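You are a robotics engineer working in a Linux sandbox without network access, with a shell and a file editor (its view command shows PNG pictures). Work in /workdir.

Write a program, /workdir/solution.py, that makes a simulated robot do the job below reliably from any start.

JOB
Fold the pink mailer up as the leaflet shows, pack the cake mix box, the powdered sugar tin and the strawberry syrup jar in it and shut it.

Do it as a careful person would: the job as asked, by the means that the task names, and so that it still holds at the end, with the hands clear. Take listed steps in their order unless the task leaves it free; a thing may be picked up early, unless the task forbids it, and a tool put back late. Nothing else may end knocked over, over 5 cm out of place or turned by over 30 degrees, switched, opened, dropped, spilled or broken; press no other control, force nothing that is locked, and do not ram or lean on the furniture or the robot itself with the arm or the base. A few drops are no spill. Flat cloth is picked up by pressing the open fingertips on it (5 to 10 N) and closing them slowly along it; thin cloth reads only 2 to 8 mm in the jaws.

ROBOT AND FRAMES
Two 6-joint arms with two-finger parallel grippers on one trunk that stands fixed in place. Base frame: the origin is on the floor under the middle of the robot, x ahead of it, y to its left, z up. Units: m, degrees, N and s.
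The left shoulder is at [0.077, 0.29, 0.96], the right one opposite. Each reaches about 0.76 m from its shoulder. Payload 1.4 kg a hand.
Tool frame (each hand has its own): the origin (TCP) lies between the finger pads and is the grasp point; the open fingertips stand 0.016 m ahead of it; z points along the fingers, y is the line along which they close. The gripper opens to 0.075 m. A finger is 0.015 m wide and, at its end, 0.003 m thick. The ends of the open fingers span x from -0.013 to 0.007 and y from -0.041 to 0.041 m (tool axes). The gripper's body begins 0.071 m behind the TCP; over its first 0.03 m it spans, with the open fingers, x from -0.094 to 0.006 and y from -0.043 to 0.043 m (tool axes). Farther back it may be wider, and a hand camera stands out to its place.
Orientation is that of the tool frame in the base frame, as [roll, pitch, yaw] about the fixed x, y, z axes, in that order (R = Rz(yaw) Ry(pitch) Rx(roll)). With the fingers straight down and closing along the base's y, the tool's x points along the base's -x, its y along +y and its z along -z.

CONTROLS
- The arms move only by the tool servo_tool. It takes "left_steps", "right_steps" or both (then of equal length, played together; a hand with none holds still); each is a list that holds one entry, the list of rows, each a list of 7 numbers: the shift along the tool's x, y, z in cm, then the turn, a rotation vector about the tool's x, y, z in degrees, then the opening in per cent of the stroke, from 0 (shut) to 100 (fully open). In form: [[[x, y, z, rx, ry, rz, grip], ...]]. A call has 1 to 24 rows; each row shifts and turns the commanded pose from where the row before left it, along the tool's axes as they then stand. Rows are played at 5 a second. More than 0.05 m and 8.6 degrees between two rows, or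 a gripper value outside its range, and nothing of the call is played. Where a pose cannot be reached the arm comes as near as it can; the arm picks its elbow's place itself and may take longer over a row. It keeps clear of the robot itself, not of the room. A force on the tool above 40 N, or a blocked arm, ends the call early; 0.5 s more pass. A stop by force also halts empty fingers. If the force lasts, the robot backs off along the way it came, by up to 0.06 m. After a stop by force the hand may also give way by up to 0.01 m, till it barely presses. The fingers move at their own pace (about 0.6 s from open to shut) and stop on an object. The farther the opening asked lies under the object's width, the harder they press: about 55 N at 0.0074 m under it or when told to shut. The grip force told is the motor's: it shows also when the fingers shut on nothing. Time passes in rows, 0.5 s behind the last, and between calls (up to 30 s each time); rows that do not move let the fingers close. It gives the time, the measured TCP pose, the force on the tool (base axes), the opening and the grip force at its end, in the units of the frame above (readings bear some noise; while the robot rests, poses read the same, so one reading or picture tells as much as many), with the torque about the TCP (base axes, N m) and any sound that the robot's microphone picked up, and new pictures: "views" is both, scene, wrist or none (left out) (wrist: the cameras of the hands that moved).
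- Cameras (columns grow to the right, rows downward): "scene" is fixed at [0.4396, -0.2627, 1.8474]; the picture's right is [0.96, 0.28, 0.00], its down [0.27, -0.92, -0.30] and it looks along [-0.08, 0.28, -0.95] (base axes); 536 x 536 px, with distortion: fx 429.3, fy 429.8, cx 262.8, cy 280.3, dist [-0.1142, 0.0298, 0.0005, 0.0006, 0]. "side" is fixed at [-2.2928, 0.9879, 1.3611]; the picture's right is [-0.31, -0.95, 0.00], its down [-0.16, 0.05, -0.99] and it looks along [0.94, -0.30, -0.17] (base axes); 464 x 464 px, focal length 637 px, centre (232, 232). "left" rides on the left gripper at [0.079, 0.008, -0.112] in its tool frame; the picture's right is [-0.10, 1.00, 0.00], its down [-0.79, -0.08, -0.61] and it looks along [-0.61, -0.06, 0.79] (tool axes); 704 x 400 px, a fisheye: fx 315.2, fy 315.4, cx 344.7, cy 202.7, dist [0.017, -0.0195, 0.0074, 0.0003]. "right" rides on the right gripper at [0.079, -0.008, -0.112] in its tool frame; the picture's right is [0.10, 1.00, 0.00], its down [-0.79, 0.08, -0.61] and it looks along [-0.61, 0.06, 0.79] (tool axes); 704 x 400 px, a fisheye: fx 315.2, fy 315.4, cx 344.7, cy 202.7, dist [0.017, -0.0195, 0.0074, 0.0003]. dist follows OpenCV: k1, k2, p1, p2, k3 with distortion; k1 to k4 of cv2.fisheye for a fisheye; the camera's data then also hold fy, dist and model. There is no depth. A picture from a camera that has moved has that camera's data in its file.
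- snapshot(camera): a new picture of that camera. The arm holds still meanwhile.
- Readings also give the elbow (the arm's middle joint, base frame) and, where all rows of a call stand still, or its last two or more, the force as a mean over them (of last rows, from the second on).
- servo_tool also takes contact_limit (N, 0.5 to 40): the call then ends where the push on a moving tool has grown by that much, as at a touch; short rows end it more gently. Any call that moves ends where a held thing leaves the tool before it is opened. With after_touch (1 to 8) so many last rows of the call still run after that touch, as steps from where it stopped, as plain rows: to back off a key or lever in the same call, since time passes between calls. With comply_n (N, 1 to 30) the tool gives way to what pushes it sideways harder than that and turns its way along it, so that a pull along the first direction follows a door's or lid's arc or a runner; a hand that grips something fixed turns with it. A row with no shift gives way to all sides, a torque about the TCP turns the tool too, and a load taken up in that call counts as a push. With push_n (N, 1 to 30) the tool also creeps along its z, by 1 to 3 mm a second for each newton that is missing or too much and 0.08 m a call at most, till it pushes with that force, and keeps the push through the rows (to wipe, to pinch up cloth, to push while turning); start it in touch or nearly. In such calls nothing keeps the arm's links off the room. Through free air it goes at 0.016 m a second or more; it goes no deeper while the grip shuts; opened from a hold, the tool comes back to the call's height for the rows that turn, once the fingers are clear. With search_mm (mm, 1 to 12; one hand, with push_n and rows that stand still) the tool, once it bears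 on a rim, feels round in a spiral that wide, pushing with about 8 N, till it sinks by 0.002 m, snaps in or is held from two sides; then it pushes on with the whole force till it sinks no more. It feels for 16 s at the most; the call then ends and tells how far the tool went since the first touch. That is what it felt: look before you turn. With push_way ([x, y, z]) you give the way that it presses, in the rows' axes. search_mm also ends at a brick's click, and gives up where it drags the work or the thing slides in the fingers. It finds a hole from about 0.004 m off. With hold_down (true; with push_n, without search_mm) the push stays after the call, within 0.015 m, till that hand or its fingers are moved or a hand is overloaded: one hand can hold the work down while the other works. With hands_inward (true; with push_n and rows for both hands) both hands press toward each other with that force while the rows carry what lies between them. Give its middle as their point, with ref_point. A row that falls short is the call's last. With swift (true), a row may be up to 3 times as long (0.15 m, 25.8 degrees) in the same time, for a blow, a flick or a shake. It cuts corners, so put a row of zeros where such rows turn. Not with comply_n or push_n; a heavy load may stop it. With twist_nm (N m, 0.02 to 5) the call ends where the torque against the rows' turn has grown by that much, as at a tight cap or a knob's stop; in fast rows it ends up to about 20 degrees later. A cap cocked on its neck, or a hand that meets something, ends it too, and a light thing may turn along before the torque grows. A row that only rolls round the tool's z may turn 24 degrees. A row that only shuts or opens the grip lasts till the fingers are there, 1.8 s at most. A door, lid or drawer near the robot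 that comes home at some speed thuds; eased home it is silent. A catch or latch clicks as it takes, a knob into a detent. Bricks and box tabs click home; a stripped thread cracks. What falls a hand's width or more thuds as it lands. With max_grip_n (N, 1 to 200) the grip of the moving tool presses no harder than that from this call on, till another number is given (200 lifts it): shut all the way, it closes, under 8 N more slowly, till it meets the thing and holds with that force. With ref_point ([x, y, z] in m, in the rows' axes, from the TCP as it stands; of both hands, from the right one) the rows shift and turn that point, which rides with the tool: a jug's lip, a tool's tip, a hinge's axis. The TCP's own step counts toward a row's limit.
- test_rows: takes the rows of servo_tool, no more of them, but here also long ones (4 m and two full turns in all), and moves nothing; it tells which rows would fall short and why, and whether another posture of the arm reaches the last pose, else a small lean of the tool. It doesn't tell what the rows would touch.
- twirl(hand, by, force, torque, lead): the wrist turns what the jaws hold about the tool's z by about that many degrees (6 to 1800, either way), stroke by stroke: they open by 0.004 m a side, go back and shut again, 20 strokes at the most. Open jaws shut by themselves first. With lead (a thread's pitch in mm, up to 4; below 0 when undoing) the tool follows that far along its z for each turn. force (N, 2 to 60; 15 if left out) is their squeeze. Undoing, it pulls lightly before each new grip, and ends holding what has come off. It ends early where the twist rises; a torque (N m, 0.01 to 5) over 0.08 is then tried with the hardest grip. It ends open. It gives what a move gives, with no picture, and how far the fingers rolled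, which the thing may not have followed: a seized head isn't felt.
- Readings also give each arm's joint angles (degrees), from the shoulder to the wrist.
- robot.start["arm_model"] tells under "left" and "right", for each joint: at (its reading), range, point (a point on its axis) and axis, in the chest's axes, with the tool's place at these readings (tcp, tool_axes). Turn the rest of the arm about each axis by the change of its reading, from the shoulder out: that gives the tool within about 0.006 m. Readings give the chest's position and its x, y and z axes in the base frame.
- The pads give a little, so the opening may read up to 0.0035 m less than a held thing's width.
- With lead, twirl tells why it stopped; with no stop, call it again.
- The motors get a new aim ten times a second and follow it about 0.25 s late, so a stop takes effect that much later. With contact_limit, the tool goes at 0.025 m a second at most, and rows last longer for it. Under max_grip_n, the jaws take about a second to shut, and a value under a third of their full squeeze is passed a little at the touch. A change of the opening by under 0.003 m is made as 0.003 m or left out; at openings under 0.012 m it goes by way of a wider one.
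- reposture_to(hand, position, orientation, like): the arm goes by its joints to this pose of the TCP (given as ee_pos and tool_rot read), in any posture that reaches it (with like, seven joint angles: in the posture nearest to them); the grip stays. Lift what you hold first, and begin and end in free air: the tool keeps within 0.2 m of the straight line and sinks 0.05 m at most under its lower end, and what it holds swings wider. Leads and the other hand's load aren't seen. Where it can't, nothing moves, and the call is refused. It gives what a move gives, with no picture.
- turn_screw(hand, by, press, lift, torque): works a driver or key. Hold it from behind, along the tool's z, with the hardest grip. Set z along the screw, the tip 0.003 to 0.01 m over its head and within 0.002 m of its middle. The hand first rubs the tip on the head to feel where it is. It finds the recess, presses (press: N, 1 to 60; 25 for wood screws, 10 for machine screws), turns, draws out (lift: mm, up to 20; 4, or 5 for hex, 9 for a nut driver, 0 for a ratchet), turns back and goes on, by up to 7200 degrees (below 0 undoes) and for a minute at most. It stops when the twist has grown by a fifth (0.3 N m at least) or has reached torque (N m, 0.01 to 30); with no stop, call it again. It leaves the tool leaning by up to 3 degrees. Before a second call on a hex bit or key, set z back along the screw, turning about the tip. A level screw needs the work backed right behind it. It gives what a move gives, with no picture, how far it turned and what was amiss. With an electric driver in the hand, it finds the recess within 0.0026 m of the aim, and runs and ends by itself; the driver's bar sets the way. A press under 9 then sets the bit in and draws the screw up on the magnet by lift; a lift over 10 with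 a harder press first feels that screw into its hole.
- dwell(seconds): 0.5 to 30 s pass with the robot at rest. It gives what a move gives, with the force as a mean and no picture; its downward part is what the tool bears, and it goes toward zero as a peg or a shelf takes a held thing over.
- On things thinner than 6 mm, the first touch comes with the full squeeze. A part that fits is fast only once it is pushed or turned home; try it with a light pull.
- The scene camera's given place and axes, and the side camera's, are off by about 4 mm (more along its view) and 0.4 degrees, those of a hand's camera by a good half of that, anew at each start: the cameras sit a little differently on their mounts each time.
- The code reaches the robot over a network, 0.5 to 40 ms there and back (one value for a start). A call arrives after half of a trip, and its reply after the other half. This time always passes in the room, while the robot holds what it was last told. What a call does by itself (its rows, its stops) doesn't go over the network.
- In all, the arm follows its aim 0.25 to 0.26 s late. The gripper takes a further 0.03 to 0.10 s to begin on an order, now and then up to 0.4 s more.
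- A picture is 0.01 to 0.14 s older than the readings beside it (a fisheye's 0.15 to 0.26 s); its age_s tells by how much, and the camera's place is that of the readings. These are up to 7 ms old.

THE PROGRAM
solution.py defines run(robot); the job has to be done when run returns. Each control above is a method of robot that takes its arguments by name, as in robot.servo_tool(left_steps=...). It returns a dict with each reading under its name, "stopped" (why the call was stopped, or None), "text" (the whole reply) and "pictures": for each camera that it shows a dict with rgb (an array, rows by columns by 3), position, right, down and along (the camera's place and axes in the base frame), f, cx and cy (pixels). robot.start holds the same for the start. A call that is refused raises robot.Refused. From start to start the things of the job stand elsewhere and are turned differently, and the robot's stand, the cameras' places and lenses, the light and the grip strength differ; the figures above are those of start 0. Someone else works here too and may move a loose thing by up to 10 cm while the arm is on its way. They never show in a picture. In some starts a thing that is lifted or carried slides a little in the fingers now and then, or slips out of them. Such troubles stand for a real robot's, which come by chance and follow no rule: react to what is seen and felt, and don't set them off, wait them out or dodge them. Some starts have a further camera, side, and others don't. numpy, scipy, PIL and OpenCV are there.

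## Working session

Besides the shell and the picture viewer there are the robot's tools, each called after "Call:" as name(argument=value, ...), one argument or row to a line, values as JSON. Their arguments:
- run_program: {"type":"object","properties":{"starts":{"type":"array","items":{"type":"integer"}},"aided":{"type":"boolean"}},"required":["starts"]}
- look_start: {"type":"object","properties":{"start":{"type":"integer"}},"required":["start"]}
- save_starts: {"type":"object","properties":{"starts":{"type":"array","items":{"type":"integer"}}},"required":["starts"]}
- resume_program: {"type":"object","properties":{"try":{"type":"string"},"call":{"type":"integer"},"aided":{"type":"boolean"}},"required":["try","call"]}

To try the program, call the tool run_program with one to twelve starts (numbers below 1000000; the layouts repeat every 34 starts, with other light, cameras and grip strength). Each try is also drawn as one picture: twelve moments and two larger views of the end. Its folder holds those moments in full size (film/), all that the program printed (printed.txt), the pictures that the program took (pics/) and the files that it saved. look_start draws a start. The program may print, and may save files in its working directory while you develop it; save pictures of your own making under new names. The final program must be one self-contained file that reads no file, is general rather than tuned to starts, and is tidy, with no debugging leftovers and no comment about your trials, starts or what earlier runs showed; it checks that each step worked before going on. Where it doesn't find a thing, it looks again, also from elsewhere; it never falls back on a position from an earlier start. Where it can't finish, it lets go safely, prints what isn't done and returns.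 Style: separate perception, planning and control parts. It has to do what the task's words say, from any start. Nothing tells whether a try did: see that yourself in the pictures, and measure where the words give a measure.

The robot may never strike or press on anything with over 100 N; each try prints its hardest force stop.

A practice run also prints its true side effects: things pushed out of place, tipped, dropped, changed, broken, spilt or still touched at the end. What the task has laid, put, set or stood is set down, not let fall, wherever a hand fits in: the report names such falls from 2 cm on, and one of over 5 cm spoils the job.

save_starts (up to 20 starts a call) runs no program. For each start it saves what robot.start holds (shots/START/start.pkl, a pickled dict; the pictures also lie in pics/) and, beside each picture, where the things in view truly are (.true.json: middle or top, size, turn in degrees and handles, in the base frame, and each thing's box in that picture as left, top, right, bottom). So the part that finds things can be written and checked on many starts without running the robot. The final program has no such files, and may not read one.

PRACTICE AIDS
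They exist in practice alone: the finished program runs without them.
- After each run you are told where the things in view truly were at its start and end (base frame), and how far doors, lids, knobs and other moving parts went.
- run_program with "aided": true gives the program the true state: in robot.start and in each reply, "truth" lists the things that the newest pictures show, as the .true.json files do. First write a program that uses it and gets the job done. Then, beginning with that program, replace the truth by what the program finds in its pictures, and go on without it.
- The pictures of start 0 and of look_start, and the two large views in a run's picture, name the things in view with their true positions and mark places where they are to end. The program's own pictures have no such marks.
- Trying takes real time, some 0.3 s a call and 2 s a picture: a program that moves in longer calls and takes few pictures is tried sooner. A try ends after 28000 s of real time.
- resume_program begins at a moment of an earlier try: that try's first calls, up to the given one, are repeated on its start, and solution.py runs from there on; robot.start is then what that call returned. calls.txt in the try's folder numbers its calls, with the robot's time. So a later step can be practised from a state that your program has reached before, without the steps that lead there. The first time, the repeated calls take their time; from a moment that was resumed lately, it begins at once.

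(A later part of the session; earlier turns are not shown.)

Call:
run_program(
  starts=[9,23,24,0,15,30],
  aided=true,
)

```text
start 9: the program ran to its end; ended at 355 s after 330 calls; force stops 0; side effects: none; picture: runs/079_start9/film.png
truly, at the start (base frame, m): pink mailer middle [0.295, 0.187, 0.741], turned -71.0 degrees; cake mix box middle [0.608, -0.085, 0.766], turned 146.0 degrees; pink mailer inside top [0.299, 0.188, 0.743], turned -71.0 degrees; powdered sugar tin middle [0.674, -0.022, 0.766], turned 131.0 degrees; strawberry syrup jar middle [0.7, 0.062, 0.773], turned 143.0 degrees; pink mailer back wall middle [0.392, 0.22, 0.741], turned to -0.0 degrees (shut 90.0, open 0.0); pink mailer left outer wall middle [0.248, 0.324, 0.741], turned to 0.0 degrees (shut 90.0, open 0.0); pink mailer left back ear middle [0.347, 0.347, 0.741], turned to 0.0 degrees (shut 90.0, open 0.0); pink mailer front wall middle [0.198, 0.153, 0.741], turned to 0.0 degrees (shut 90.0, open 0.0); pink mailer left wall top middle [0.235, 0.361, 0.741], turned to 0.0 degrees (shut 90.0, open 0.0); pink mailer lid middle [0.488, 0.253, 0.741], turned to 0.0 degrees (shut 90.0, open 0.0); pink mailer left front ear middle [0.155, 0.281, 0.741], turned to -0.0 degrees (shut 90.0, open 0.0); pink mailer right back ear middle [0.435, 0.092, 0.741], turned to 0.0 degrees (shut 90.0, open 0.0); pink mailer right outer wall middle [0.342, 0.05, 0.741], turned to 0.0 degrees (shut 90.0, open 0.0); pink mailer left lid wing middle [0.448, 0.371, 0.741], turned to 0.0 degrees (shut 90.0, open 0.0); pink mailer left inner wall middle [0.222, 0.399, 0.741], turned to 0.0 degrees (shut 90.0, open 0.0)
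truly, at the end (base frame, m): pink mailer middle [0.319, 0.11, 0.742], turned -61.0 degrees; cake mix box middle [0.608, -0.085, 0.766], turned 146.0 degrees; pink mailer inside top [0.323, 0.112, 0.743], turned -61.0 degrees; powdered sugar tin middle [0.674, -0.022, 0.766], turned 131.0 degrees; strawberry syrup jar middle [0.7, 0.062, 0.773], turned 143.0 degrees; pink mailer left inner wall middle [0.21, 0.304, 0.752], turned to 16.2 degrees (shut 90.0, open 0.0); pink mailer left wall top middle [0.229, 0.272, 0.742], turned to 0.0 degrees (shut 90.0, open 0.0); pink mailer left back ear middle [0.342, 0.278, 0.742], turned to 0.0 degrees (shut 90.0, open 0.0); pink mailer left outer wall middle [0.248, 0.237, 0.742], turned to 0.0 degrees (shut 90.0, open 0.0); pink mailer left lid wing middle [0.437, 0.32, 0.742], turned to 0.0 degrees (shut 90.0, open 0.0); pink mailer left front ear middle [0.164, 0.178, 0.742], turned to 0.1 degrees (shut 90.0, open 0.0); pink mailer back wall middle [0.409, 0.161, 0.742], turned to -0.0 degrees (shut 90.0, open 0.0); mailer leaflet middle [0.595, 0.518, 0.873], turned -39.0 degrees; pink mailer lid middle [0.497, 0.211, 0.741], turned to 0.0 degrees (shut 90.0, open 0.0); pink mailer front wall middle [0.23, 0.06, 0.742], turned to 0.0 degrees (shut 90.0, open 0.0); pink mailer right front ear middle [0.297, -0.057, 0.742], turned to 0.1 degrees (shut 90.0, open 0.0)
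truly, parts that move: pink mailer back wall turns from 90 (shut) to 0 (open) degrees: -0 at the start, -0.2 to -0 on the way, -0 at the end; pink mailer left outer wall turns from 90 (shut) to 0 (open) degrees: 0 at the start, 0 to 0.1 on the way, 0 at the end; pink mailer left back ear turns from 90 (shut) to 0 (open) degrees: 0 at the start, 0 to 0 on the way, 0 at the end; pink mailer front wall turns from 90 (shut) to 0 (open) degrees: 0 at the start, 0 to 13.8 on the way, 0 at the end; pink mailer left wall top turns from 90 (shut) to 0 (open) degrees: 0 at the start, -1.3 to 2.9 on the way, 0 at the end; pink mailer lid turns from 90 (shut) to 0 (open) degrees: 0 at the start, 0 to 0 on the way, 0 at the end; pink mailer left front ear turns from 90 (shut) to 0 (open) degrees: -0 at the start, -0 to 0.1 on the way, 0.1 at the end; pink mailer right back ear turns from 90 (shut) to 0 (open) degrees: 0 at the start, 0 to 0 on the way, 0 at the end

start 23: the program ran to its end; ended at 82 s after 58 calls; force stops 0; side effects: none; picture: runs/079_start23/film.png
truly, at the start (base frame, m): pink mailer middle [0.419, 0.13, 0.741], turned -23.0 degrees; cake mix box middle [0.644, -0.18, 0.766], turned 62.0 degrees; pink mailer inside top [0.421, 0.133, 0.743], turned -23.0 degrees; powdered sugar tin middle [0.714, -0.239, 0.766], turned 47.0 degrees; strawberry syrup jar middle [0.8, -0.256, 0.773], turned 59.0 degrees; pink mailer left front ear middle [0.255, 0.089, 0.741], turned to -0.0 degrees (shut 90.0, open 0.0); pink mailer front wall middle [0.379, 0.035, 0.741], turned to 0.0 degrees (shut 90.0, open 0.0); pink mailer left outer wall middle [0.286, 0.186, 0.741], turned to 0.0 degrees (shut 90.0, open 0.0); pink mailer left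 wall top middle [0.249, 0.202, 0.741], turned to 0.0 degrees (shut 90.0, open 0.0); pink mailer left inner wall middle [0.213, 0.217, 0.741], turned to 0.0 degrees (shut 90.0, open 0.0); pink mailer left back ear middle [0.335, 0.276, 0.741], turned to 0.0 degrees (shut 90.0, open 0.0); pink mailer back wall middle [0.46, 0.225, 0.741], turned to -0.0 degrees (shut 90.0, open 0.0); pink mailer right front ear middle [0.504, -0.017, 0.741], turned to -0.0 degrees (shut 90.0, open 0.0); pink mailer right outer wall middle [0.553, 0.073, 0.741], turned to 0.0 degrees (shut 90.0, open 0.0); pink mailer right wall top middle [0.589, 0.057, 0.741], turned to 0.0 degrees (shut 90.0, open 0.0); pink mailer right back ear middle [0.583, 0.17, 0.741], turned to 0.0 degrees (shut 90.0, open 0.0)
truly, at the end (base frame, m): pink mailer middle [0.419, 0.13, 0.741], turned -23.0 degrees; cake mix box middle [0.644, -0.18, 0.766], turned 62.0 degrees; pink mailer inside top [0.421, 0.133, 0.743], turned -23.0 degrees; powdered sugar tin middle [0.714, -0.239, 0.766], turned 47.0 degrees; strawberry syrup jar middle [0.8, -0.256, 0.773], turned 59.0 degrees; pink mailer left lid wing middle [0.385, 0.367, 0.741], turned to 0.0 degrees (shut 90.0, open 0.0); pink mailer left back ear middle [0.335, 0.276, 0.741], turned to 0.0 degrees (shut 90.0, open 0.0); pink mailer left inner wall middle [0.213, 0.217, 0.741], turned to 0.0 degrees (shut 90.0, open 0.0); pink mailer left wall top middle [0.249, 0.202, 0.741], turned to 0.0 degrees (shut 90.0, open 0.0); pink mailer left outer wall middle [0.286, 0.186, 0.741], turned to 0.0 degrees (shut 90.0, open 0.0); dish towel middle [0.165, 0.657, 0.769], its own corners [[0.289, 0.674, 0.741], [0.14, 0.629, 0.741], [0.067, 0.54, 0.747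], [0.24, 0.721, 0.786]], 16% lying open; pink mailer lid middle [0.499, 0.318, 0.741], turned to 0.0 degrees (shut 90.0, open 0.0); pink mailer back wall middle [0.46, 0.225, 0.741], turned to -0.0 degrees (shut 90.0, open 0.0); pink mailer tuck flap middle [0.538, 0.408, 0.741], turned to -0.0 degrees (shut 90.0, open 0.0); pink mailer left front ear middle [0.255, 0.089, 0.741], turned to -0.0 degrees (shut 90.0, open 0.0)
truly, parts that move: pink mailer left front ear turns from 90 (shut) to 0 (open) degrees: -0 at the start, -0 to -0 on the way, -0 at the end; pink mailer front wall turns from 90 (shut) to 0 (open) degrees: 0 at the start, 0 to 0 on the way, 0 at the end; pink mailer left outer wall turns from 90 (shut) to 0 (open) degrees: 0 at the start, 0 to 0 on the way, 0 at the end; pink mailer left wall top turns from 90 (shut) to 0 (open) degrees: 0 at the start, 0 to 0 on the way, 0 at the end; pink mailer left inner wall turns from 90 (shut) to 0 (open) degrees: 0 at the start, 0 to 0 on the way, 0 at the end; pink mailer left back ear turns from 90 (shut) to 0 (open) degrees: 0 at the start, 0 to 0 on the way, 0 at the end; pink mailer back wall turns from 90 (shut) to 0 (open) degrees: -0 at the start, -0 to -0 on the way, -0 at the end; pink mailer right front ear turns from 90 (shut) to 0 (open) degrees: -0 at the start, -0 to -0 on the way, -0 at the end

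start 24: the program ran to its end; ended at 828 s after 951 calls; force stops 0; side effects: none; picture: runs/079_start24/film.png
truly, at the start (base frame, m): pink mailer middle [0.32, 0.041, 0.741], turned -39.0 degrees; cake mix box middle [0.758, -0.232, 0.766], turned -103.0 degrees; pink mailer inside top [0.322, 0.044, 0.743], turned -39.0 degrees; powdered sugar tin middle [0.676, -0.193, 0.766], turned -118.0 degrees; strawberry syrup jar middle [0.588, -0.2, 0.773], turned -106.0 degrees; pink mailer front wall middle [0.255, -0.039, 0.741], turned to 0.0 degrees (shut 90.0, open 0.0); pink mailer left outer wall middle [0.207, 0.132, 0.741], turned to 0.0 degrees (shut 90.0, open 0.0); pink mailer left front ear middle [0.151, 0.047, 0.741], turned to -0.0 degrees (shut 90.0, open 0.0); pink mailer right front ear middle [0.361, -0.123, 0.741], turned to -0.0 degrees (shut 90.0, open 0.0); pink mailer back wall middle [0.385, 0.121, 0.741], turned to -0.0 degrees (shut 90.0, open 0.0); pink mailer left wall top middle [0.176, 0.157, 0.741], turned to 0.0 degrees (shut 90.0, open 0.0); pink mailer left back ear middle [0.279, 0.205, 0.741], turned to 0.0 degrees (shut 90.0, open 0.0); pink mailer left inner wall middle [0.146, 0.182, 0.741], turned to 0.0 degrees (shut 90.0, open 0.0); pink mailer right outer wall middle [0.432, -0.05, 0.741], turned to 0.0 degrees (shut 90.0, open 0.0); pink mailer right inner wall middle [0.494, -0.1, 0.741], turned to 0.0 degrees (shut 90.0, open 0.0); pink mailer right wall top middle [0.463, -0.075, 0.741], turned to 0.0 degrees (shut 90.0, open 0.0)
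truly, at the end (base frame, m): pink mailer middle [0.402, 0.154, 0.742], turned -82.0 degrees; cake mix box middle [0.758, -0.232, 0.766], turned -103.0 degrees; pink mailer inside top [0.406, 0.155, 0.743], turned -82.0 degrees; powdered sugar tin middle [0.676, -0.193, 0.766], turned -118.0 degrees; strawberry syrup jar middle [0.588, -0.2, 0.773], turned -106.0 degrees; pink mailer left inner wall middle [0.37, 0.375, 0.752], turned to 17.7 degrees (shut 90.0, open 0.0); pink mailer left front ear middle [0.348, 0.252, 0.779], turned to 91.3 degrees (shut 90.0, open 0.0); pink mailer left wall top middle [0.375, 0.337, 0.742], turned to 0.0 degrees (shut 90.0, open 0.0); pink mailer left outer wall middle [0.381, 0.298, 0.742], turned to -0.0 degrees (shut 90.0, open 0.0); pink mailer left back ear middle [0.459, 0.271, 0.787], turned to 86.8 degrees (shut 90.0, open 0.0); pink mailer front wall middle [0.333, 0.144, 0.778], turned to 84.9 degrees (shut 90.0, open 0.0); pink mailer left lid wing middle [0.553, 0.303, 0.833], turned to 0.0 degrees (shut 90.0, open 0.0); dish towel middle [0.094, 0.657, 0.769], its own corners [[0.218, 0.674, 0.741], [0.069, 0.629, 0.741], [-0.003, 0.54, 0.747], [0.17, 0.721, 0.786]], 16% lying open; pink mailer back wall middle [0.495, 0.168, 0.766], turned to 41.2 degrees (shut 90.0, open 0.0); mailer leaflet middle [0.632, 0.444, 0.873], turned -44.0 degrees; pink mailer lid middle [0.571, 0.179, 0.832], turned to -0.2 degrees (shut 90.0, open 0.0)
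truly, parts that move: pink mailer front wall turns from 90 (shut) to 0 (open) degrees: 0 at the start, 0 to 155 on the way, 84.9 at the end; pink mailer left outer wall turns from 90 (shut) to 0 (open) degrees: 0 at the start, 0 to 4.8 on the way, -0 at the end; pink mailer left front ear turns from 90 (shut) to 0 (open) degrees: -0 at the start, -43.6 to 172 on the way, 91.3 at the end; pink mailer right front ear turns from 90 (shut) to 0 (open) degrees: -0 at the start, -43.6 to 172 on the way, 93 at the end; pink mailer back wall turns from 90 (shut) to 0 (open) degrees: -0 at the start, -0 to 92.1 on the way, 41.2 at the end; pink mailer left wall top turns from 90 (shut) to 0 (open) degrees: 0 at the start, -0.5 to 2.7 on the way, 0 at the end; pink mailer left back ear turns from 90 (shut) to 0 (open) degrees: 0 at the start, 0 to 163.8 on the way, 86.8 at the end; pink mailer left inner wall turns from 90 (shut) to 0 (open) degrees: 0 at the start, 0 to 46.3 on the way, 17.7 at the end

start 0: the program ran to its end; ended at 441 s after 436 calls; force stops 0; side effects: kit board was pushed out of place; picture: runs/079_start0/film.png
truly, at the start (base frame, m): pink mailer middle [0.259, 0.184, 0.741], turned -20.0 degrees; cake mix box middle [0.602, -0.23, 0.766], turned -155.0 degrees; pink mailer inside top [0.26, 0.188, 0.743], turned -20.0 degrees; powdered sugar tin middle [0.583, -0.141, 0.766], turned -170.0 degrees; strawberry syrup jar middle [0.524, -0.075, 0.773], turned -158.0 degrees; pink mailer right outer wall middle [0.395, 0.134, 0.741], turned to 0.0 degrees (shut 90.0, open 0.0); pink mailer front wall middle [0.224, 0.088, 0.741], turned to 0.0 degrees (shut 90.0, open 0.0); pink mailer right front ear middle [0.351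, 0.042, 0.741], turned to -0.0 degrees (shut 90.0, open 0.0); pink mailer right wall top middle [0.433, 0.12, 0.741], turned to 0.0 degrees (shut 90.0, open 0.0); pink mailer back wall middle [0.295, 0.281, 0.741], turned to -0.0 degrees (shut 90.0, open 0.0); pink mailer right back ear middle [0.421, 0.233, 0.741], turned to 0.0 degrees (shut 90.0, open 0.0); pink mailer right inner wall middle [0.469, 0.107, 0.741], turned to 0.0 degrees (shut 90.0, open 0.0); pink mailer left outer wall middle [0.123, 0.234, 0.741], turned to 0.0 degrees (shut 90.0, open 0.0); pink mailer left front ear middle [0.097, 0.135, 0.741], turned to -0.0 degrees (shut 90.0, open 0.0); pink mailer left back ear middle [0.167, 0.326, 0.741], turned to 0.0 degrees (shut 90.0, open 0.0); pink mailer lid middle [0.329, 0.376, 0.741], turned to 0.0 degrees (shut 90.0, open 0.0)
truly, at the end (base frame, m): pink mailer middle [0.406, 0.085, 0.742], turned -89.0 degrees; cake mix box middle [0.614, -0.298, 0.766], turned -153.0 degrees; pink mailer inside top [0.41, 0.085, 0.743], turned -89.0 degrees; powdered sugar tin middle [0.591, -0.21, 0.766], turned -168.0 degrees; strawberry syrup jar middle [0.53, -0.146, 0.773], turned -156.0 degrees; pink mailer left inner wall middle [0.402, 0.307, 0.753], turned to 19.0 degrees (shut 90.0, open 0.0); pink mailer left front ear middle [0.302, 0.218, 0.742], turned to 0.2 degrees (shut 90.0, open 0.0); pink mailer left wall top middle [0.402, 0.27, 0.742], turned to 0.0 degrees (shut 90.0, open 0.0); pink mailer left outer wall middle [0.403, 0.23, 0.742], turned to 0.0 degrees (shut 90.0, open 0.0); mailer leaflet middle [0.578, 0.512, 0.873], turned -51.0 degrees; pink mailer left back ear middle [0.505, 0.222, 0.742], turned to 0.0 degrees (shut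 90.0, open 0.0); pink mailer right inner wall middle [0.411, -0.136, 0.757], turned to 21.1 degrees (shut 90.0, open 0.0); pink mailer front wall middle [0.304, 0.083, 0.742], turned to 0.0 degrees (shut 90.0, open 0.0); pink mailer right wall top middle [0.41, -0.1, 0.743], turned to 1.0 degrees (shut 90.0, open 0.0); pink mailer right front ear middle [0.308, -0.052, 0.742], turned to 0.1 degrees (shut 90.0, open 0.0)
truly, parts that move: pink mailer right outer wall turns from 90 (shut) to 0 (open) degrees: 0 at the start, 0 to 2 on the way, 1.2 at the end; pink mailer front wall turns from 90 (shut) to 0 (open) degrees: 0 at the start, 0 to 0.2 on the way, 0 at the end; pink mailer right front ear turns from 90 (shut) to 0 (open) degrees: -0 at the start, -0 to 0.1 on the way, 0.1 at the end; pink mailer right wall top turns from 90 (shut) to 0 (open) degrees: 0 at the start, -1.5 to 6.7 on the way, 1 at the end; pink mailer back wall turns from 90 (shut) to 0 (open) degrees: -0 at the start, -0.1 to -0 on the way, -0 at the end; pink mailer right back ear turns from 90 (shut) to 0 (open) degrees: 0 at the start, 0 to 0 on the way, 0 at the end; pink mailer right inner wall turns from 90 (shut) to 0 (open) degrees: 0 at the start, 0 to 47.8 on the way, 21.1 at the end; pink mailer left outer wall turns from 90 (shut) to 0 (open) degrees: 0 at the start, 0 to 0 on the way, 0 at the end

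start 15: the program ran to its end; ended at 254 s after 316 calls; force stops 0; side effects: none; picture: runs/079_start15/film.png
truly, at the start (base frame, m): pink mailer middle [0.286, -0.096, 0.741], turned -125.0 degrees; cake mix box middle [0.467, -0.643, 0.766], turned -139.0 degrees; pink mailer inside top [0.289, -0.098, 0.743], turned -125.0 degrees; powdered sugar tin middle [0.423, -0.562, 0.766], turned -154.0 degrees; strawberry syrup jar middle [0.349, -0.515, 0.773], turned -142.0 degrees; pink mailer front wall middle [0.202, -0.037, 0.741], turned to 0.0 degrees (shut 90.0, open 0.0); pink mailer left front ear middle [0.28, 0.073, 0.741], turned to -0.0 degrees (shut 90.0, open 0.0); pink mailer left outer wall middle [0.369, 0.023, 0.741], turned to 0.0 degrees (shut 90.0, open 0.0); pink mailer left wall top middle [0.392, 0.056, 0.741], turned to 0.0 degrees (shut 90.0, open 0.0); pink mailer back wall middle [0.371, -0.155, 0.741], turned to -0.0 degrees (shut 90.0, open 0.0); pink mailer left back ear middle [0.447, -0.043, 0.741], turned to 0.0 degrees (shut 90.0, open 0.0); pink mailer right front ear middle [0.126, -0.148, 0.741], turned to -0.0 degrees (shut 90.0, open 0.0); pink mailer right outer wall middle [0.203, -0.215, 0.741], turned to 0.0 degrees (shut 90.0, open 0.0); pink mailer left inner wall middle [0.414, 0.088, 0.741], turned to 0.0 degrees (shut 90.0, open 0.0); pink mailer right wall top middle [0.181, -0.247, 0.741], turned to 0.0 degrees (shut 90.0, open 0.0); pink mailer right back ear middle [0.292, -0.265, 0.741], turned to 0.0 degrees (shut 90.0, open 0.0)
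truly, at the end (base frame, m): pink mailer middle [0.332, -0.177, 0.742], turned -121.0 degrees; cake mix box middle [0.467, -0.643, 0.766], turned -139.0 degrees; pink mailer inside top [0.335, -0.179, 0.743], turned -121.0 degrees; powdered sugar tin middle [0.423, -0.562, 0.766], turned -154.0 degrees; strawberry syrup jar middle [0.349, -0.515, 0.773], turned -142.0 degrees; pink mailer right inner wall middle [0.216, -0.368, 0.742], turned to 0.1 degrees (shut 90.0, open 0.0); pink mailer right wall top middle [0.236, -0.335, 0.742], turned to -0.1 degrees (shut 90.0, open 0.0); pink mailer right outer wall middle [0.257, -0.301, 0.742], turned to 0.0 degrees (shut 90.0, open 0.0); pink mailer right back ear middle [0.349, -0.345, 0.742], turned to 0.0 degrees (shut 90.0, open 0.0); pink mailer right front ear middle [0.175, -0.239, 0.742], turned to 0.0 degrees (shut 90.0, open 0.0); pink mailer right lid wing middle [0.443, -0.389, 0.742], turned to 0.0 degrees (shut 90.0, open 0.0); pink mailer back wall middle [0.42, -0.23, 0.741], turned to 0.0 degrees (shut 90.0, open 0.0); small goods board middle [0.415, -0.575, 0.746], turned -142.0 degrees; pink mailer front wall middle [0.244, -0.123, 0.742], turned to 0.0 degrees (shut 90.0, open 0.0); dish towel middle [0.531, 0.448, 0.769], its own corners [[0.631, 0.372, 0.741], [0.493, 0.446, 0.741], [0.379, 0.434, 0.747], [0.63, 0.44, 0.786]], 16% lying open; pink mailer lid middle [0.507, -0.282, 0.742], turned to 0.0 degrees (shut 90.0, open 0.0)
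truly, parts that move: pink mailer front wall turns from 90 (shut) to 0 (open) degrees: 0 at the start, 0 to 0 on the way, 0 at the end; pink mailer left front ear turns from 90 (shut) to 0 (open) degrees: -0 at the start, -0 to -0 on the way, 0 at the end; pink mailer left outer wall turns from 90 (shut) to 0 (open) degrees: 0 at the start, 0 to 0 on the way, -0 at the end; pink mailer left wall top turns from 90 (shut) to 0 (open) degrees: 0 at the start, 0 to 0.2 on the way, 0.2 at the end; pink mailer back wall turns from 90 (shut) to 0 (open) degrees: -0 at the start, -0 to -0 on the way, 0 at the end; pink mailer left back ear turns from 90 (shut) to 0 (open) degrees: 0 at the start, 0 to 0 on the way, 0 at the end; pink mailer right front ear turns from 90 (shut) to 0 (open) degrees: -0 at the start, -0 to -0 on the way, 0 at the end; pink mailer right outer wall turns from 90 (shut) to 0 (open) degrees: 0 at the start, 0 to 0 on the way, 0 at the end

start 30: the program ran to its end; ended at 1041 s after 1124 calls; force stops 0; side effects: none; picture: runs/079_start30/film.png
truly, at the start (base frame, m): pink mailer middle [0.355, 0.043, 0.741], turned -58.0 degrees; cake mix box middle [0.681, -0.319, 0.766], turned -163.0 degrees; pink mailer inside top [0.358, 0.045, 0.743], turned -58.0 degrees; powdered sugar tin middle [0.673, -0.228, 0.766], turned -178.0 degrees; strawberry syrup jar middle [0.623, -0.155, 0.773], turned -166.0 degrees; pink mailer left outer wall middle [0.279, 0.166, 0.741], turned to 0.0 degrees (shut 90.0, open 0.0); pink mailer front wall middle [0.268, -0.011, 0.741], turned to 0.0 degrees (shut 90.0, open 0.0); pink mailer back wall middle [0.443, 0.097, 0.741], turned to -0.0 degrees (shut 90.0, open 0.0);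 pink mailer left front ear middle [0.197, 0.104, 0.741], turned to -0.0 degrees (shut 90.0, open 0.0); pink mailer left wall top middle [0.257, 0.2, 0.741], turned to 0.0 degrees (shut 90.0, open 0.0); pink mailer left back ear middle [0.37, 0.211, 0.741], turned to 0.0 degrees (shut 90.0, open 0.0); pink mailer left inner wall middle [0.237, 0.233, 0.741], turned to 0.0 degrees (shut 90.0, open 0.0); pink mailer right front ear middle [0.34, -0.126, 0.741], turned to -0.0 degrees (shut 90.0, open 0.0); pink mailer right outer wall middle [0.432, -0.08, 0.741], turned to 0.0 degrees (shut 90.0, open 0.0); pink mailer lid middle [0.529, 0.151, 0.741], turned to 0.0 degrees (shut 90.0, open 0.0); pink mailer right back ear middle [0.513, -0.018, 0.741], turned to 0.0 degrees (shut 90.0, open 0.0)
truly, at the end (base frame, m): pink mailer middle [0.374, 0.066, 0.741], turned -91.0 degrees; cake mix box middle [0.468, -0.098, 0.754], turned -172.0 degrees; pink mailer inside top [0.378, 0.066, 0.743], turned -91.0 degrees; powdered sugar tin middle [0.674, -0.228, 0.766], turned -177.0 degrees; strawberry syrup jar middle [0.35, 0.027, 0.764], turned -179.0 degrees; pink mailer left lid wing middle [0.44, 0.19, 0.88], turned to 0.0 degrees (shut 90.0, open 0.0); pink mailer left wall top middle [0.375, 0.171, 0.815], turned to 88.3 degrees (shut 90.0, open 0.0); pink mailer left front ear middle [0.339, 0.172, 0.777], turned to 89.6 degrees (shut 90.0, open 0.0); pink mailer left outer wall middle [0.375, 0.175, 0.778], turned to 89.6 degrees (shut 90.0, open 0.0); pink mailer left inner wall middle [0.375, 0.168, 0.779], turned to 91.1 degrees (shut 90.0, open 0.0); pink mailer left back ear middle [0.411, 0.171, 0.776], turned to 89.6 degrees (shut 90.0, open 0.0); dish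 towel middle [0.094, 0.657, 0.769], its own corners [[0.218, 0.674, 0.741], [0.069, 0.629, 0.741], [-0.003, 0.54, 0.747], [0.17, 0.721, 0.786]], 16% lying open; pink mailer tuck flap middle [0.436, 0.065, 0.977], turned to 0.0 degrees (shut 90.0, open 0.0); pink mailer right lid wing middle [0.435, -0.059, 0.88], turned to 1.3 degrees (shut 90.0, open 0.0); pink mailer front wall middle [0.307, 0.067, 0.778], turned to 89.5 degrees (shut 90.0, open 0.0); pink mailer lid middle [0.438, 0.065, 0.879], turned to -0.1 degrees (shut 90.0, open 0.0)
truly, parts that move: pink mailer left outer wall turns from 90 (shut) to 0 (open) degrees: 0 at the start, 0 to 90.4 on the way, 89.6 at the end; pink mailer front wall turns from 90 (shut) to 0 (open) degrees: 0 at the start, 0 to 150.5 on the way, 89.5 at the end; pink mailer back wall turns from 90 (shut) to 0 (open) degrees: -0 at the start, -0.2 to 92 on the way, 91 at the end; pink mailer left front ear turns from 90 (shut) to 0 (open) degrees: -0 at the start, -31.1 to 172 on the way, 89.6 at the end; pink mailer left wall top turns from 90 (shut) to 0 (open) degrees: 0 at the start, -3 to 90 on the way, 88.3 at the end; pink mailer left back ear turns from 90 (shut) to 0 (open) degrees: 0 at the start, 0 to 165.5 on the way, 89.6 at the end; pink mailer left inner wall turns from 90 (shut) to 0 (open) degrees: 0 at the start, 0 to 139.8 on the way, 91.1 at the end; pink mailer right front ear turns from 90 (shut) to 0 (open) degrees: -0 at the start, -31.1 to 172 on the way, 89.6 at the end
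```

```bash
cd /workdir; tools/sum 079
```

```text
### 079_start0
0@0 1@32 2@155 3@181 Stopped: the front does not stay folded. Not done: raising the front wall, folding a back ear in, folding a front ear in, raising 
END t=441 M(406,85,-88.9) r.in=21 l.in=19
### 079_start15
0@0 1@35 A move broke off: a pose is out of reach
!! 187.7  w 7: the arm would meet the robot's body; short by 0.007 m and 2.0 degrees)
A move broke off: a pose could not be reached
A move broke off: a pose is out of reach
A move broke off: a pose is out of reach
A move broke off: a pose is out of reach
A move broke off: a pose is out of reach
Stopped: the inner does not stay folded. Not done: creasing a side, raising the front wall, folding a back ear in, folding a front
END t=254 M(332,-177,-121.2) 
### 079_start23
0@0 Stopped: not found: jar. Not done: finding the things, creasing a side, raising the front wall, folding a back ear in, folding a f
END t=82 M(419,130,-23.0) 
### 079_start24
0@0 1@32 2@154 3@180 4@362 5@500 6@546 7@580 8@607 9@637 !! 765.7 row 21 (left hand): the arm was blocked
A move broke off: a hand is caught on something
A move broke off: a hand is caught on something
Stopped: the tabs of a side do not click in. Not done: rolling a side in, packing the goods, folding a wing, shutting the lid, put
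END t=828 M(402,154,-81.6) fr=85 l.frea=91 r.frea=93 ba=41 l.baea=87 l.in=18 r.ou=52 r.in=64 r.ri=43 r.baea=88
### 079_start30
0@0 1@33 2@65 3@93 4@267 5@320 6@370 7@453 8@486 9@514 10@581 11@735 12@768 A move broke off: the jaws missed the cake
A move broke off: the jaws missed the cake
A move broke off: the jaws missed the cake
A move broke off: the jaws missed the cake
A move broke off: the jaws missed the cake
A move broke off: the jaws missed the cake
A move broke off: the jaws missed the cake
A move broke off: the cake is no longer in its place
Stopped: the cake could not be packed. Not done: packing the goods, folding a wing, shutting the lid, putting the board back
END t=1041 M(374,66,-90.7) l.ou=90 fr=90 ba=91 l.frea=90 l.ri=88 l.baea=90 l.in=91 r.frea=90 r.ou=90 r.baea=90 r.ri=86 r.in=93
### 079_start9
0@0 1@40 2@79 3@106 Stopped: the front does not stay folded. Not done: raising the front wall, folding a back ear in, folding a front ear in, raising 
END t=355 M(319,110,-60.7) l.in=16 r.in=19
```

```bash
cd /workdir; for s in 0 9; do echo "#### $s"; grep -v " x(" runs/079_start$s/log.txt | cut -c1-170; done
```

```text
#### 0
== 0 get_bearings[] t=0 call 0 cpu 0
   001  c(-105,175,72) d(-14,-9,2) | M(259,184,-20)
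   003  c(5,13,-1) d(-9,4,1) | 
   007  008r:0/0 | 
   find leaflet 008r 0.74 (547,510,-53)
   find board 008r 0.91 (561,-134,-67)
   find cake 008r 0.79 (594,-213,-63) d(-8,17)
   find tin 008r 0.53 (575,-129,-67) d(-8,12)
   find jar 008r 0.71 (514,-63,-67) d(-10,12)
   013  d(-14,5,2) | 
   015  016r:39/39 | 
   find leaflet 018r 0.77 (548,508,-57)
   find board 018r 0.96 (570,-133,114)
   find cake 018r 0.74 (598,-196,117) d(-4,34)
   find tin 018r 0.55 (581,-124,114) d(-2,17)
   find jar 018r 0.70 (520,-58,114) d(-4,17)
== 1 fold[('inner', 1)] t=32 call 30 cpu 12
  stand inner (325,120,-80) 
 -30  shoveR board 0.75 (361,-250,12) cam-94 lean(0,0) || (375,-276,57) cam-94 lean(0,0)
   find board 019r 0.61 (570,-131,114) d(-1,20)
     slid  R e(3,-34,-3) F(1,7,14) w0 | 
   find board 020r 0.94 (574,-193,116) d(-3,15)
   find board 020r 0.95 (574,-193,117) d(-3,15)
   find cake 020r 0.56 (585,-264,119) d(-27,21)
   find tin 020r 0.57 (588,-179,114) d(0,18)
   find jar 020r 0.71 (526,-117,114) d(-1,17)
  stand inner (325,120,-80) 
 -46  dragRL 0.71 (140,0,4) cam-145 lean(-1,-22) || (-75,30,4) cam-97 lean(10,19)
!? 54.6 l (row 21: the arm would meet the robot's body; short by 0.015 m and 3.0 degrees; no cl
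   021  022l:37/37 | 
     slid  R e(4,-3,0) F(2,4,6) w0 L e(6,-3,0) F(-2,2,5) w0 | M(252,136,-42)
   023  c(4,-5,4) | 
  stand inner (325,120,-80) 
 -65  dragRL 0.71 (140,0,3) cam-122 lean(0,0) || (-75,30,4) cam-85 lean(6,21)
     slid  R e(0,-4,-2) F(3,3,6) w0 L e(6,0,0) F(-3,1,4) w0 | M(274,109,-57)
   027  c(1,-1,4) | 
  stand inner (325,120,-80) 
 -82  dragRL 0.91 (140,0,3) cam-62 lean(0,0) || (-140,0,4) cam-71 lean(1,22)
!? 90.1 l (row 16: the arm would meet the robot's body; short by 0.01 m and 5.0 degrees; no cle
   029  029r:94/118 | 
     slid  R e(-2,-4,-2) F(2,3,6) w0 L e(6,0,-1) F(-3,0,7) w0 | M(307,86,-78)
   031  d(-10,7,2) | 
  stand inner (325,120,-80) 
 -102  dragRL 1.00 (140,0,3) cam-45 lean(0,0) || (-140,0,3) cam-145 lean(0,0)
     slid  R e(4,6,-3) F(-3,-3,4) w0 L e(10,5,-1) F(-2,0,2) w0 | M(334,114,-81)
 -119  pinch_liftL 0.97 (191,0,4) cam90 lean(2,-8)
     above  L e(-1,0,0) F(0,1,1) w75 | 
     shut  L e(-4,0,-5) F(-1,-1,19) w66 | 
     top 50  L e(-6,4,-2) F(-3,4,16) w66 | r.in=48
   038  | r.in=15
== 2 fold[('inner', -1)] t=155 call 152 cpu 25
 -152  pinch_liftL 1.00 (-191,0,3) cam-90 lean(-3,0)
     above  L e(0,0,0) F(0,-1,0) w75 | 
     shut  L e(-1,-1,-3) F(0,-1,19) w67 | M(334,120,-81)
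     top 50  L e(1,3,1) F(1,-1,13) w67 | l.ri=2 l.in=46
   041  | M(339,115,-81) l.ri=-0 l.in=20
== 3 fold['front'] t=181 call 179 cpu 27
  stand front (405,90,-90) 
 -179  dragRL 1.00 (140,0,3) cam-44 lean(0,0) || (-140,0,3) cam-135 lean(0,0)
     slid  R e(0,-1,-4) F(-4,1,6) w0 L e(7,-4,-3) F(-5,1,4) w0 | M(401,83,-87) r.ri=7 r.in=30
   045  c(-15,5,6) | r.ou=2 r.ri=2 r.in=23
  stand front (405,90,-90) 
 -196  dragRL 1.00 (140,0,3) cam-46 lean(0,0) || (-140,0,3) cam-127 lean(0,0)
     slid  R e(2,2,-4) F(1,2,2) w0 L e(-1,0,-2) F(-5,0,4) w0 | M(406,84,-88) r.ou=-0 r.ri=6 r.in=28
   049  c(-10,6,4) d(-10,11,2) | r.ou=2 r.ri=2 r.in=23
  stand front (405,90,-90) 
 -213  dragRL 1.00 (140,0,3) cam-45 lean(0,0) || (-140,0,3) cam-126 lean(0,0)
     slid  R e(1,2,-4) F(1,3,4) w0 L e(-3,1,-2) F(-5,1,5) w0 | r.ou=-0 r.ri=5 r.in=28
   053  | M(409,84,-89) r.ri=2 r.in=24
  stand front (405,90,-90) 
 -230  dragRL 1.00 (140,0,3) cam-44 lean(0,0) || (-140,0,3) cam-125 lean(0,0)
   055  ba-3 | 
     slid  R e(1,1,-4) F(2,3,3) w0 L e(-2,1,-2) F(-4,2,4) w0 | r.ri=5 r.in=27
   057  ba-3 | r.ri=2 r.in=24
  stand front (405,90,-90) 
 -249  dragRL 1.00 (140,0,3) cam-44 lean(0,0) || (-140,0,3) cam-124 lean(0,0)
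   059  ba-3 | 
     slid  R e(2,4,-5) F(3,3,4) w0 L e(-6,2,-2) F(-4,1,5) w0 | r.ri=5 r.in=27
   061  ba-3 | r.ri=2 r.in=23
  stand front (405,90,-90) 
 -268  dragRL 1.00 (140,0,3) cam-43 lean(0,0) || (-140,0,3) cam-124 lean(0,0)
   063  ba-3 | 
     slid  R e(2,1,-5) F(4,3,4) w0 L e(-9,4,-2) F(-4,2,5) w0 | r.ri=5 r.in=26
   065  ba-3 | r.ri=2 r.in=24
  stand front (405,90,-90) 
 -285  dragRL 1.00 (140,0,3) cam-43 lean(0,0) || (-140,0,3) cam-124 lean(0,0)
   067  ba-3 | 
     slid  R e(1,2,-5) F(3,2,3) w0 L e(-10,4,-2) F(-5,3,5) w0 | r.ri=5 r.in=26
   069  ba-3 | r.ri=2 r.in=24
 -302  pinch_liftL 0.92 (-30,-71,5) cam180 lean(-15,-2)
   071  ba-3 li+3 | 
     above  L e(-1,-3,-1) F(0,0,0) w75 | 
     shut  L e(-1,-6,-2) F(0,1,21) w59 | 
     top 0  L e(-1,-6,-2) F(0,1,21) w59 | 
   072  ba-3 li+3 | 
 -327  pinch_liftL 0.84 (30,-71,5) cam180 lean(-15,-2)
   074  ba-3 li+3 | 
     above  L e(0,0,1) F(0,0,1) w73 | 
     shut  L e(2,-5,-1) F(0,0,20) w57 | r.in=22
     top 0  L e(2,-5,-1) F(0,0,20) w57 | 
   075  ba-3 li+3 | 
 -346  pinch_liftL 0.73 (-30,-72,3) cam180 lean(0,-2)
   077  ba-3 li+3 | 
     above  L e(1,0,1) F(0,1,0) w74 | 
     shut  L e(2,-3,-2) F(0,0,18) w59 | M(405,84,-89)
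     top 16  L e(3,-1,-1) F(0,-1,17) w54 | 
   078  ba-3 li+3 r.frea+3 | 
 -367  pinch_liftL 0.88 (-30,-71,4) cam180 lean(-8,-2)
   080  ba-3 li+3 r.frea+3 | 
     above  L e(1,0,0) F(0,0,0) w73 | 
     shut  L e(4,-4,-2) F(-1,1,20) w60 | 
     top 16  L e(2,-1,-1) F(0,-2,16) w54 | 
   081  ba-4 li+3 r.frea+3 | 
 -388  pinch_liftL 0.71 (-30,-71,4) cam180 lean(-8,-2)
   083  ba-4 li+3 r.frea+3 | 
     above  L e(0,0,1) F(1,1,1) w73 | 
     shut  L e(2,-4,-1) F(0,0,19) w59 | M(400,85,-88)
     top 0  L e(2,-4,-1) F(0,0,19) w59 | 
   084  ba-4 li+3 r.frea+3 | M(404,85,-89)
 -407  pinch_liftL 0.80 (30,-72,3) cam180 lean(0,-2)
   086  ba-3 li+3 r.frea+3 | 
     above  L e(-3,-1,-1) F(1,1,-1) w73 | 
     shut  L e(-1,-4,-1) F(1,0,21) w57 | M(399,85,-88)
     top 0  L e(-1,-4,-1) F(1,0,21) w57 | 
   087  ba-3 li+3 r.frea+3 | M(406,85,-89)
Stopped: the front does not stay folded. Not done: raising the front wall, folding a back ear in, folding a front ear in, raising the back wall, rolling a side in, packin
END t=441 M(406,85,-88.9) r.in=21 l.in=19
#### 9
== 0 get_bearings[] t=0 call 0 cpu 0
   001  c(-61,182,19) d(-6,-5,0) | M(295,187,-71)
   005  d(-7,1,0) | 
   007  008r:0/0 | 
   find leaflet 008r 0.71 (578,517,-39)
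   find board 008r 0.70 (646,-20,53)
   find cake 008r 0.77 (596,-90,-125) d(-12,-5)
   find tin 008r 0.50 (646,-20,53) d(-28,2)
   find jar 008r 0.58 (682,50,53) d(-18,-12)
   find leaflet 018r 0.82 (573,503,-40)
   find board 018r 0.75 (646,-17,54)
   find cake 018r 0.81 (600,-85,-125) d(-8,0)
   find tin 018r 0.54 (665,-23,54) d(-9,-1)
   find jar 018r 0.61 (686,55,54) d(-14,-7)
== 1 fold[('inner', 1)] t=40 call 32 cpu 13
 -32  pinch_liftL 1.00 (191,0,3) cam90 lean(2,0)
     above  L e(0,-1,1) F(0,1,-1) w75 | 
     shut  L e(-1,1,-4) F(-2,-1,19) w66 | 
     top 50  L e(-1,4,-2) F(-2,6,18) w65 | r.in=49
   020  c(-1,7,0) | M(293,194,-72) r.in=19
== 2 fold[('inner', -1)] t=79 call 65 cpu 15
 -65  pinch_liftL 0.79 (-191,20,5) cam-90 lean(-2,15)
     above  L e(0,0,1) F(1,0,-1) w74 | 
     shut  L e(-8,-1,-5) F(1,-1,19) w70 | 
     top 50  L e(-6,2,-1) F(0,-1,12) w69 | l.ri=3 l.in=47
   023  | l.ri=-0 l.in=16
== 3 fold['front'] t=106 call 94 cpu 17
  stand front (325,120,-60) 
 -94  dragRL 1.00 (140,0,3) cam-43 lean(0,0) || (-140,0,3) cam-38 lean(0,0)
     slid  R e(10,-6,-6) F(0,2,2) w0 L e(-3,-6,-1) F(-2,1,1) w0 | M(320,137,-62)
   027  c(-11,19,-3) | 
  stand front (325,120,-60) 
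 -111  dragRL 1.00 (140,0,3) cam-57 lean(0,0) || (-140,0,3) cam160 lean(0,0)
     slid  R e(-1,1,-6) F(-2,3,6) w0 L e(1,-3,-2) F(-2,3,6) w0 | M(330,121,-61)
 -130  pinch_liftL 0.97 (30,-72,4) cam-180 lean(8,-2)
     above  L e(1,0,1) F(-1,0,0) w75 | 
     shut  L e(6,-2,-4) F(2,-2,20) w63 | 
     top 50  L e(10,12,-20) F(-1,-1,5) w0 | M(325,117,-61)
   034  c(-11,-6,-1) | M(319,115,-62)
 -157  pinch_liftL 0.92 (60,-72,4) cam-180 lean(8,-2)
     above  L e(0,0,-1) F(-2,1,1) w74 | 
     shut  L e(3,-7,-3) F(0,0,19) w52 | 
     top 0  L e(3,-7,-3) F(0,0,19) w52 | 
   037  ba-3 | 
 -180  pinch_liftL 0.78 (30,-72,4) cam-180 lean(8,-2)
     above  L e(2,0,2) F(0,0,0) w74 | 
     shut  L e(5,0,-3) F(1,-1,20) w63 | 
     top 50  L e(9,12,-21) F(-1,0,6) w0 | 
   040  c(-11,-6,0) | M(309,109,-62)
 -209  pinch_liftL 0.63 (60,-72,4) cam-180 lean(8,-2)
     above  L e(0,1,2) F(1,0,0) w74 | 
     shut  L e(5,-2,-3) F(-2,0,21) w58 | 
     top 0  L e(5,-2,-3) F(-2,0,21) w58 | 
   043  | M(313,110,-62)
 -234  pinch_liftL 0.73 (60,-72,4) cam-180 lean(8,-2)
     above  L e(-1,0,-2) F(2,0,-1) w75 | 
     shut  L e(3,0,-3) F(2,-2,21) w65 | 
     top 40  L e(6,12,-13) F(-2,1,9) w20 | M(309,106,-63)
   046  c(-12,-7,-1) | M(302,102,-63)
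  stand front (325,120,-60) 
 -263  dragRL 1.00 (140,0,3) cam-57 lean(0,0) || (-140,0,3) cam154 lean(0,0)
   048  049l:108/139 | 
     slid  R e(5,4,-6) F(-4,-3,4) w0 L e(11,2,0) F(0,0,0) w0 | M(323,115,-59)
   050  c(-8,-3,1) ba-3 | 
  stand front (325,120,-60) 
 -282  dragRL 1.00 (140,0,3) cam-63 lean(0,0) || (-140,0,3) cam153 lean(0,0)
     slid  R e(-4,-2,-7) F(-4,-2,4) w0 L e(4,3,-2) F(-2,-2,2) w0 | M(328,117,-60)
 -299  pinch_liftL 0.72 (60,-71,3) cam180 lean(0,-2)
     above  L e(0,2,1) F(0,1,0) w75 | 
     shut  L e(0,-1,-3) F(0,1,21) w63 | 
     top 16  L e(1,6,-4) F(-1,2,14) w42 | M(323,113,-60)
   057  c(-10,-5,-1) | M(319,110,-61)
Stopped: the front does not stay folded. Not done: raising the front wall, folding a back ear in, folding a front ear in, raising the back wall, rolling a side in, packin
END t=355 M(319,110,-60.7) l.in=16 r.in=19
```

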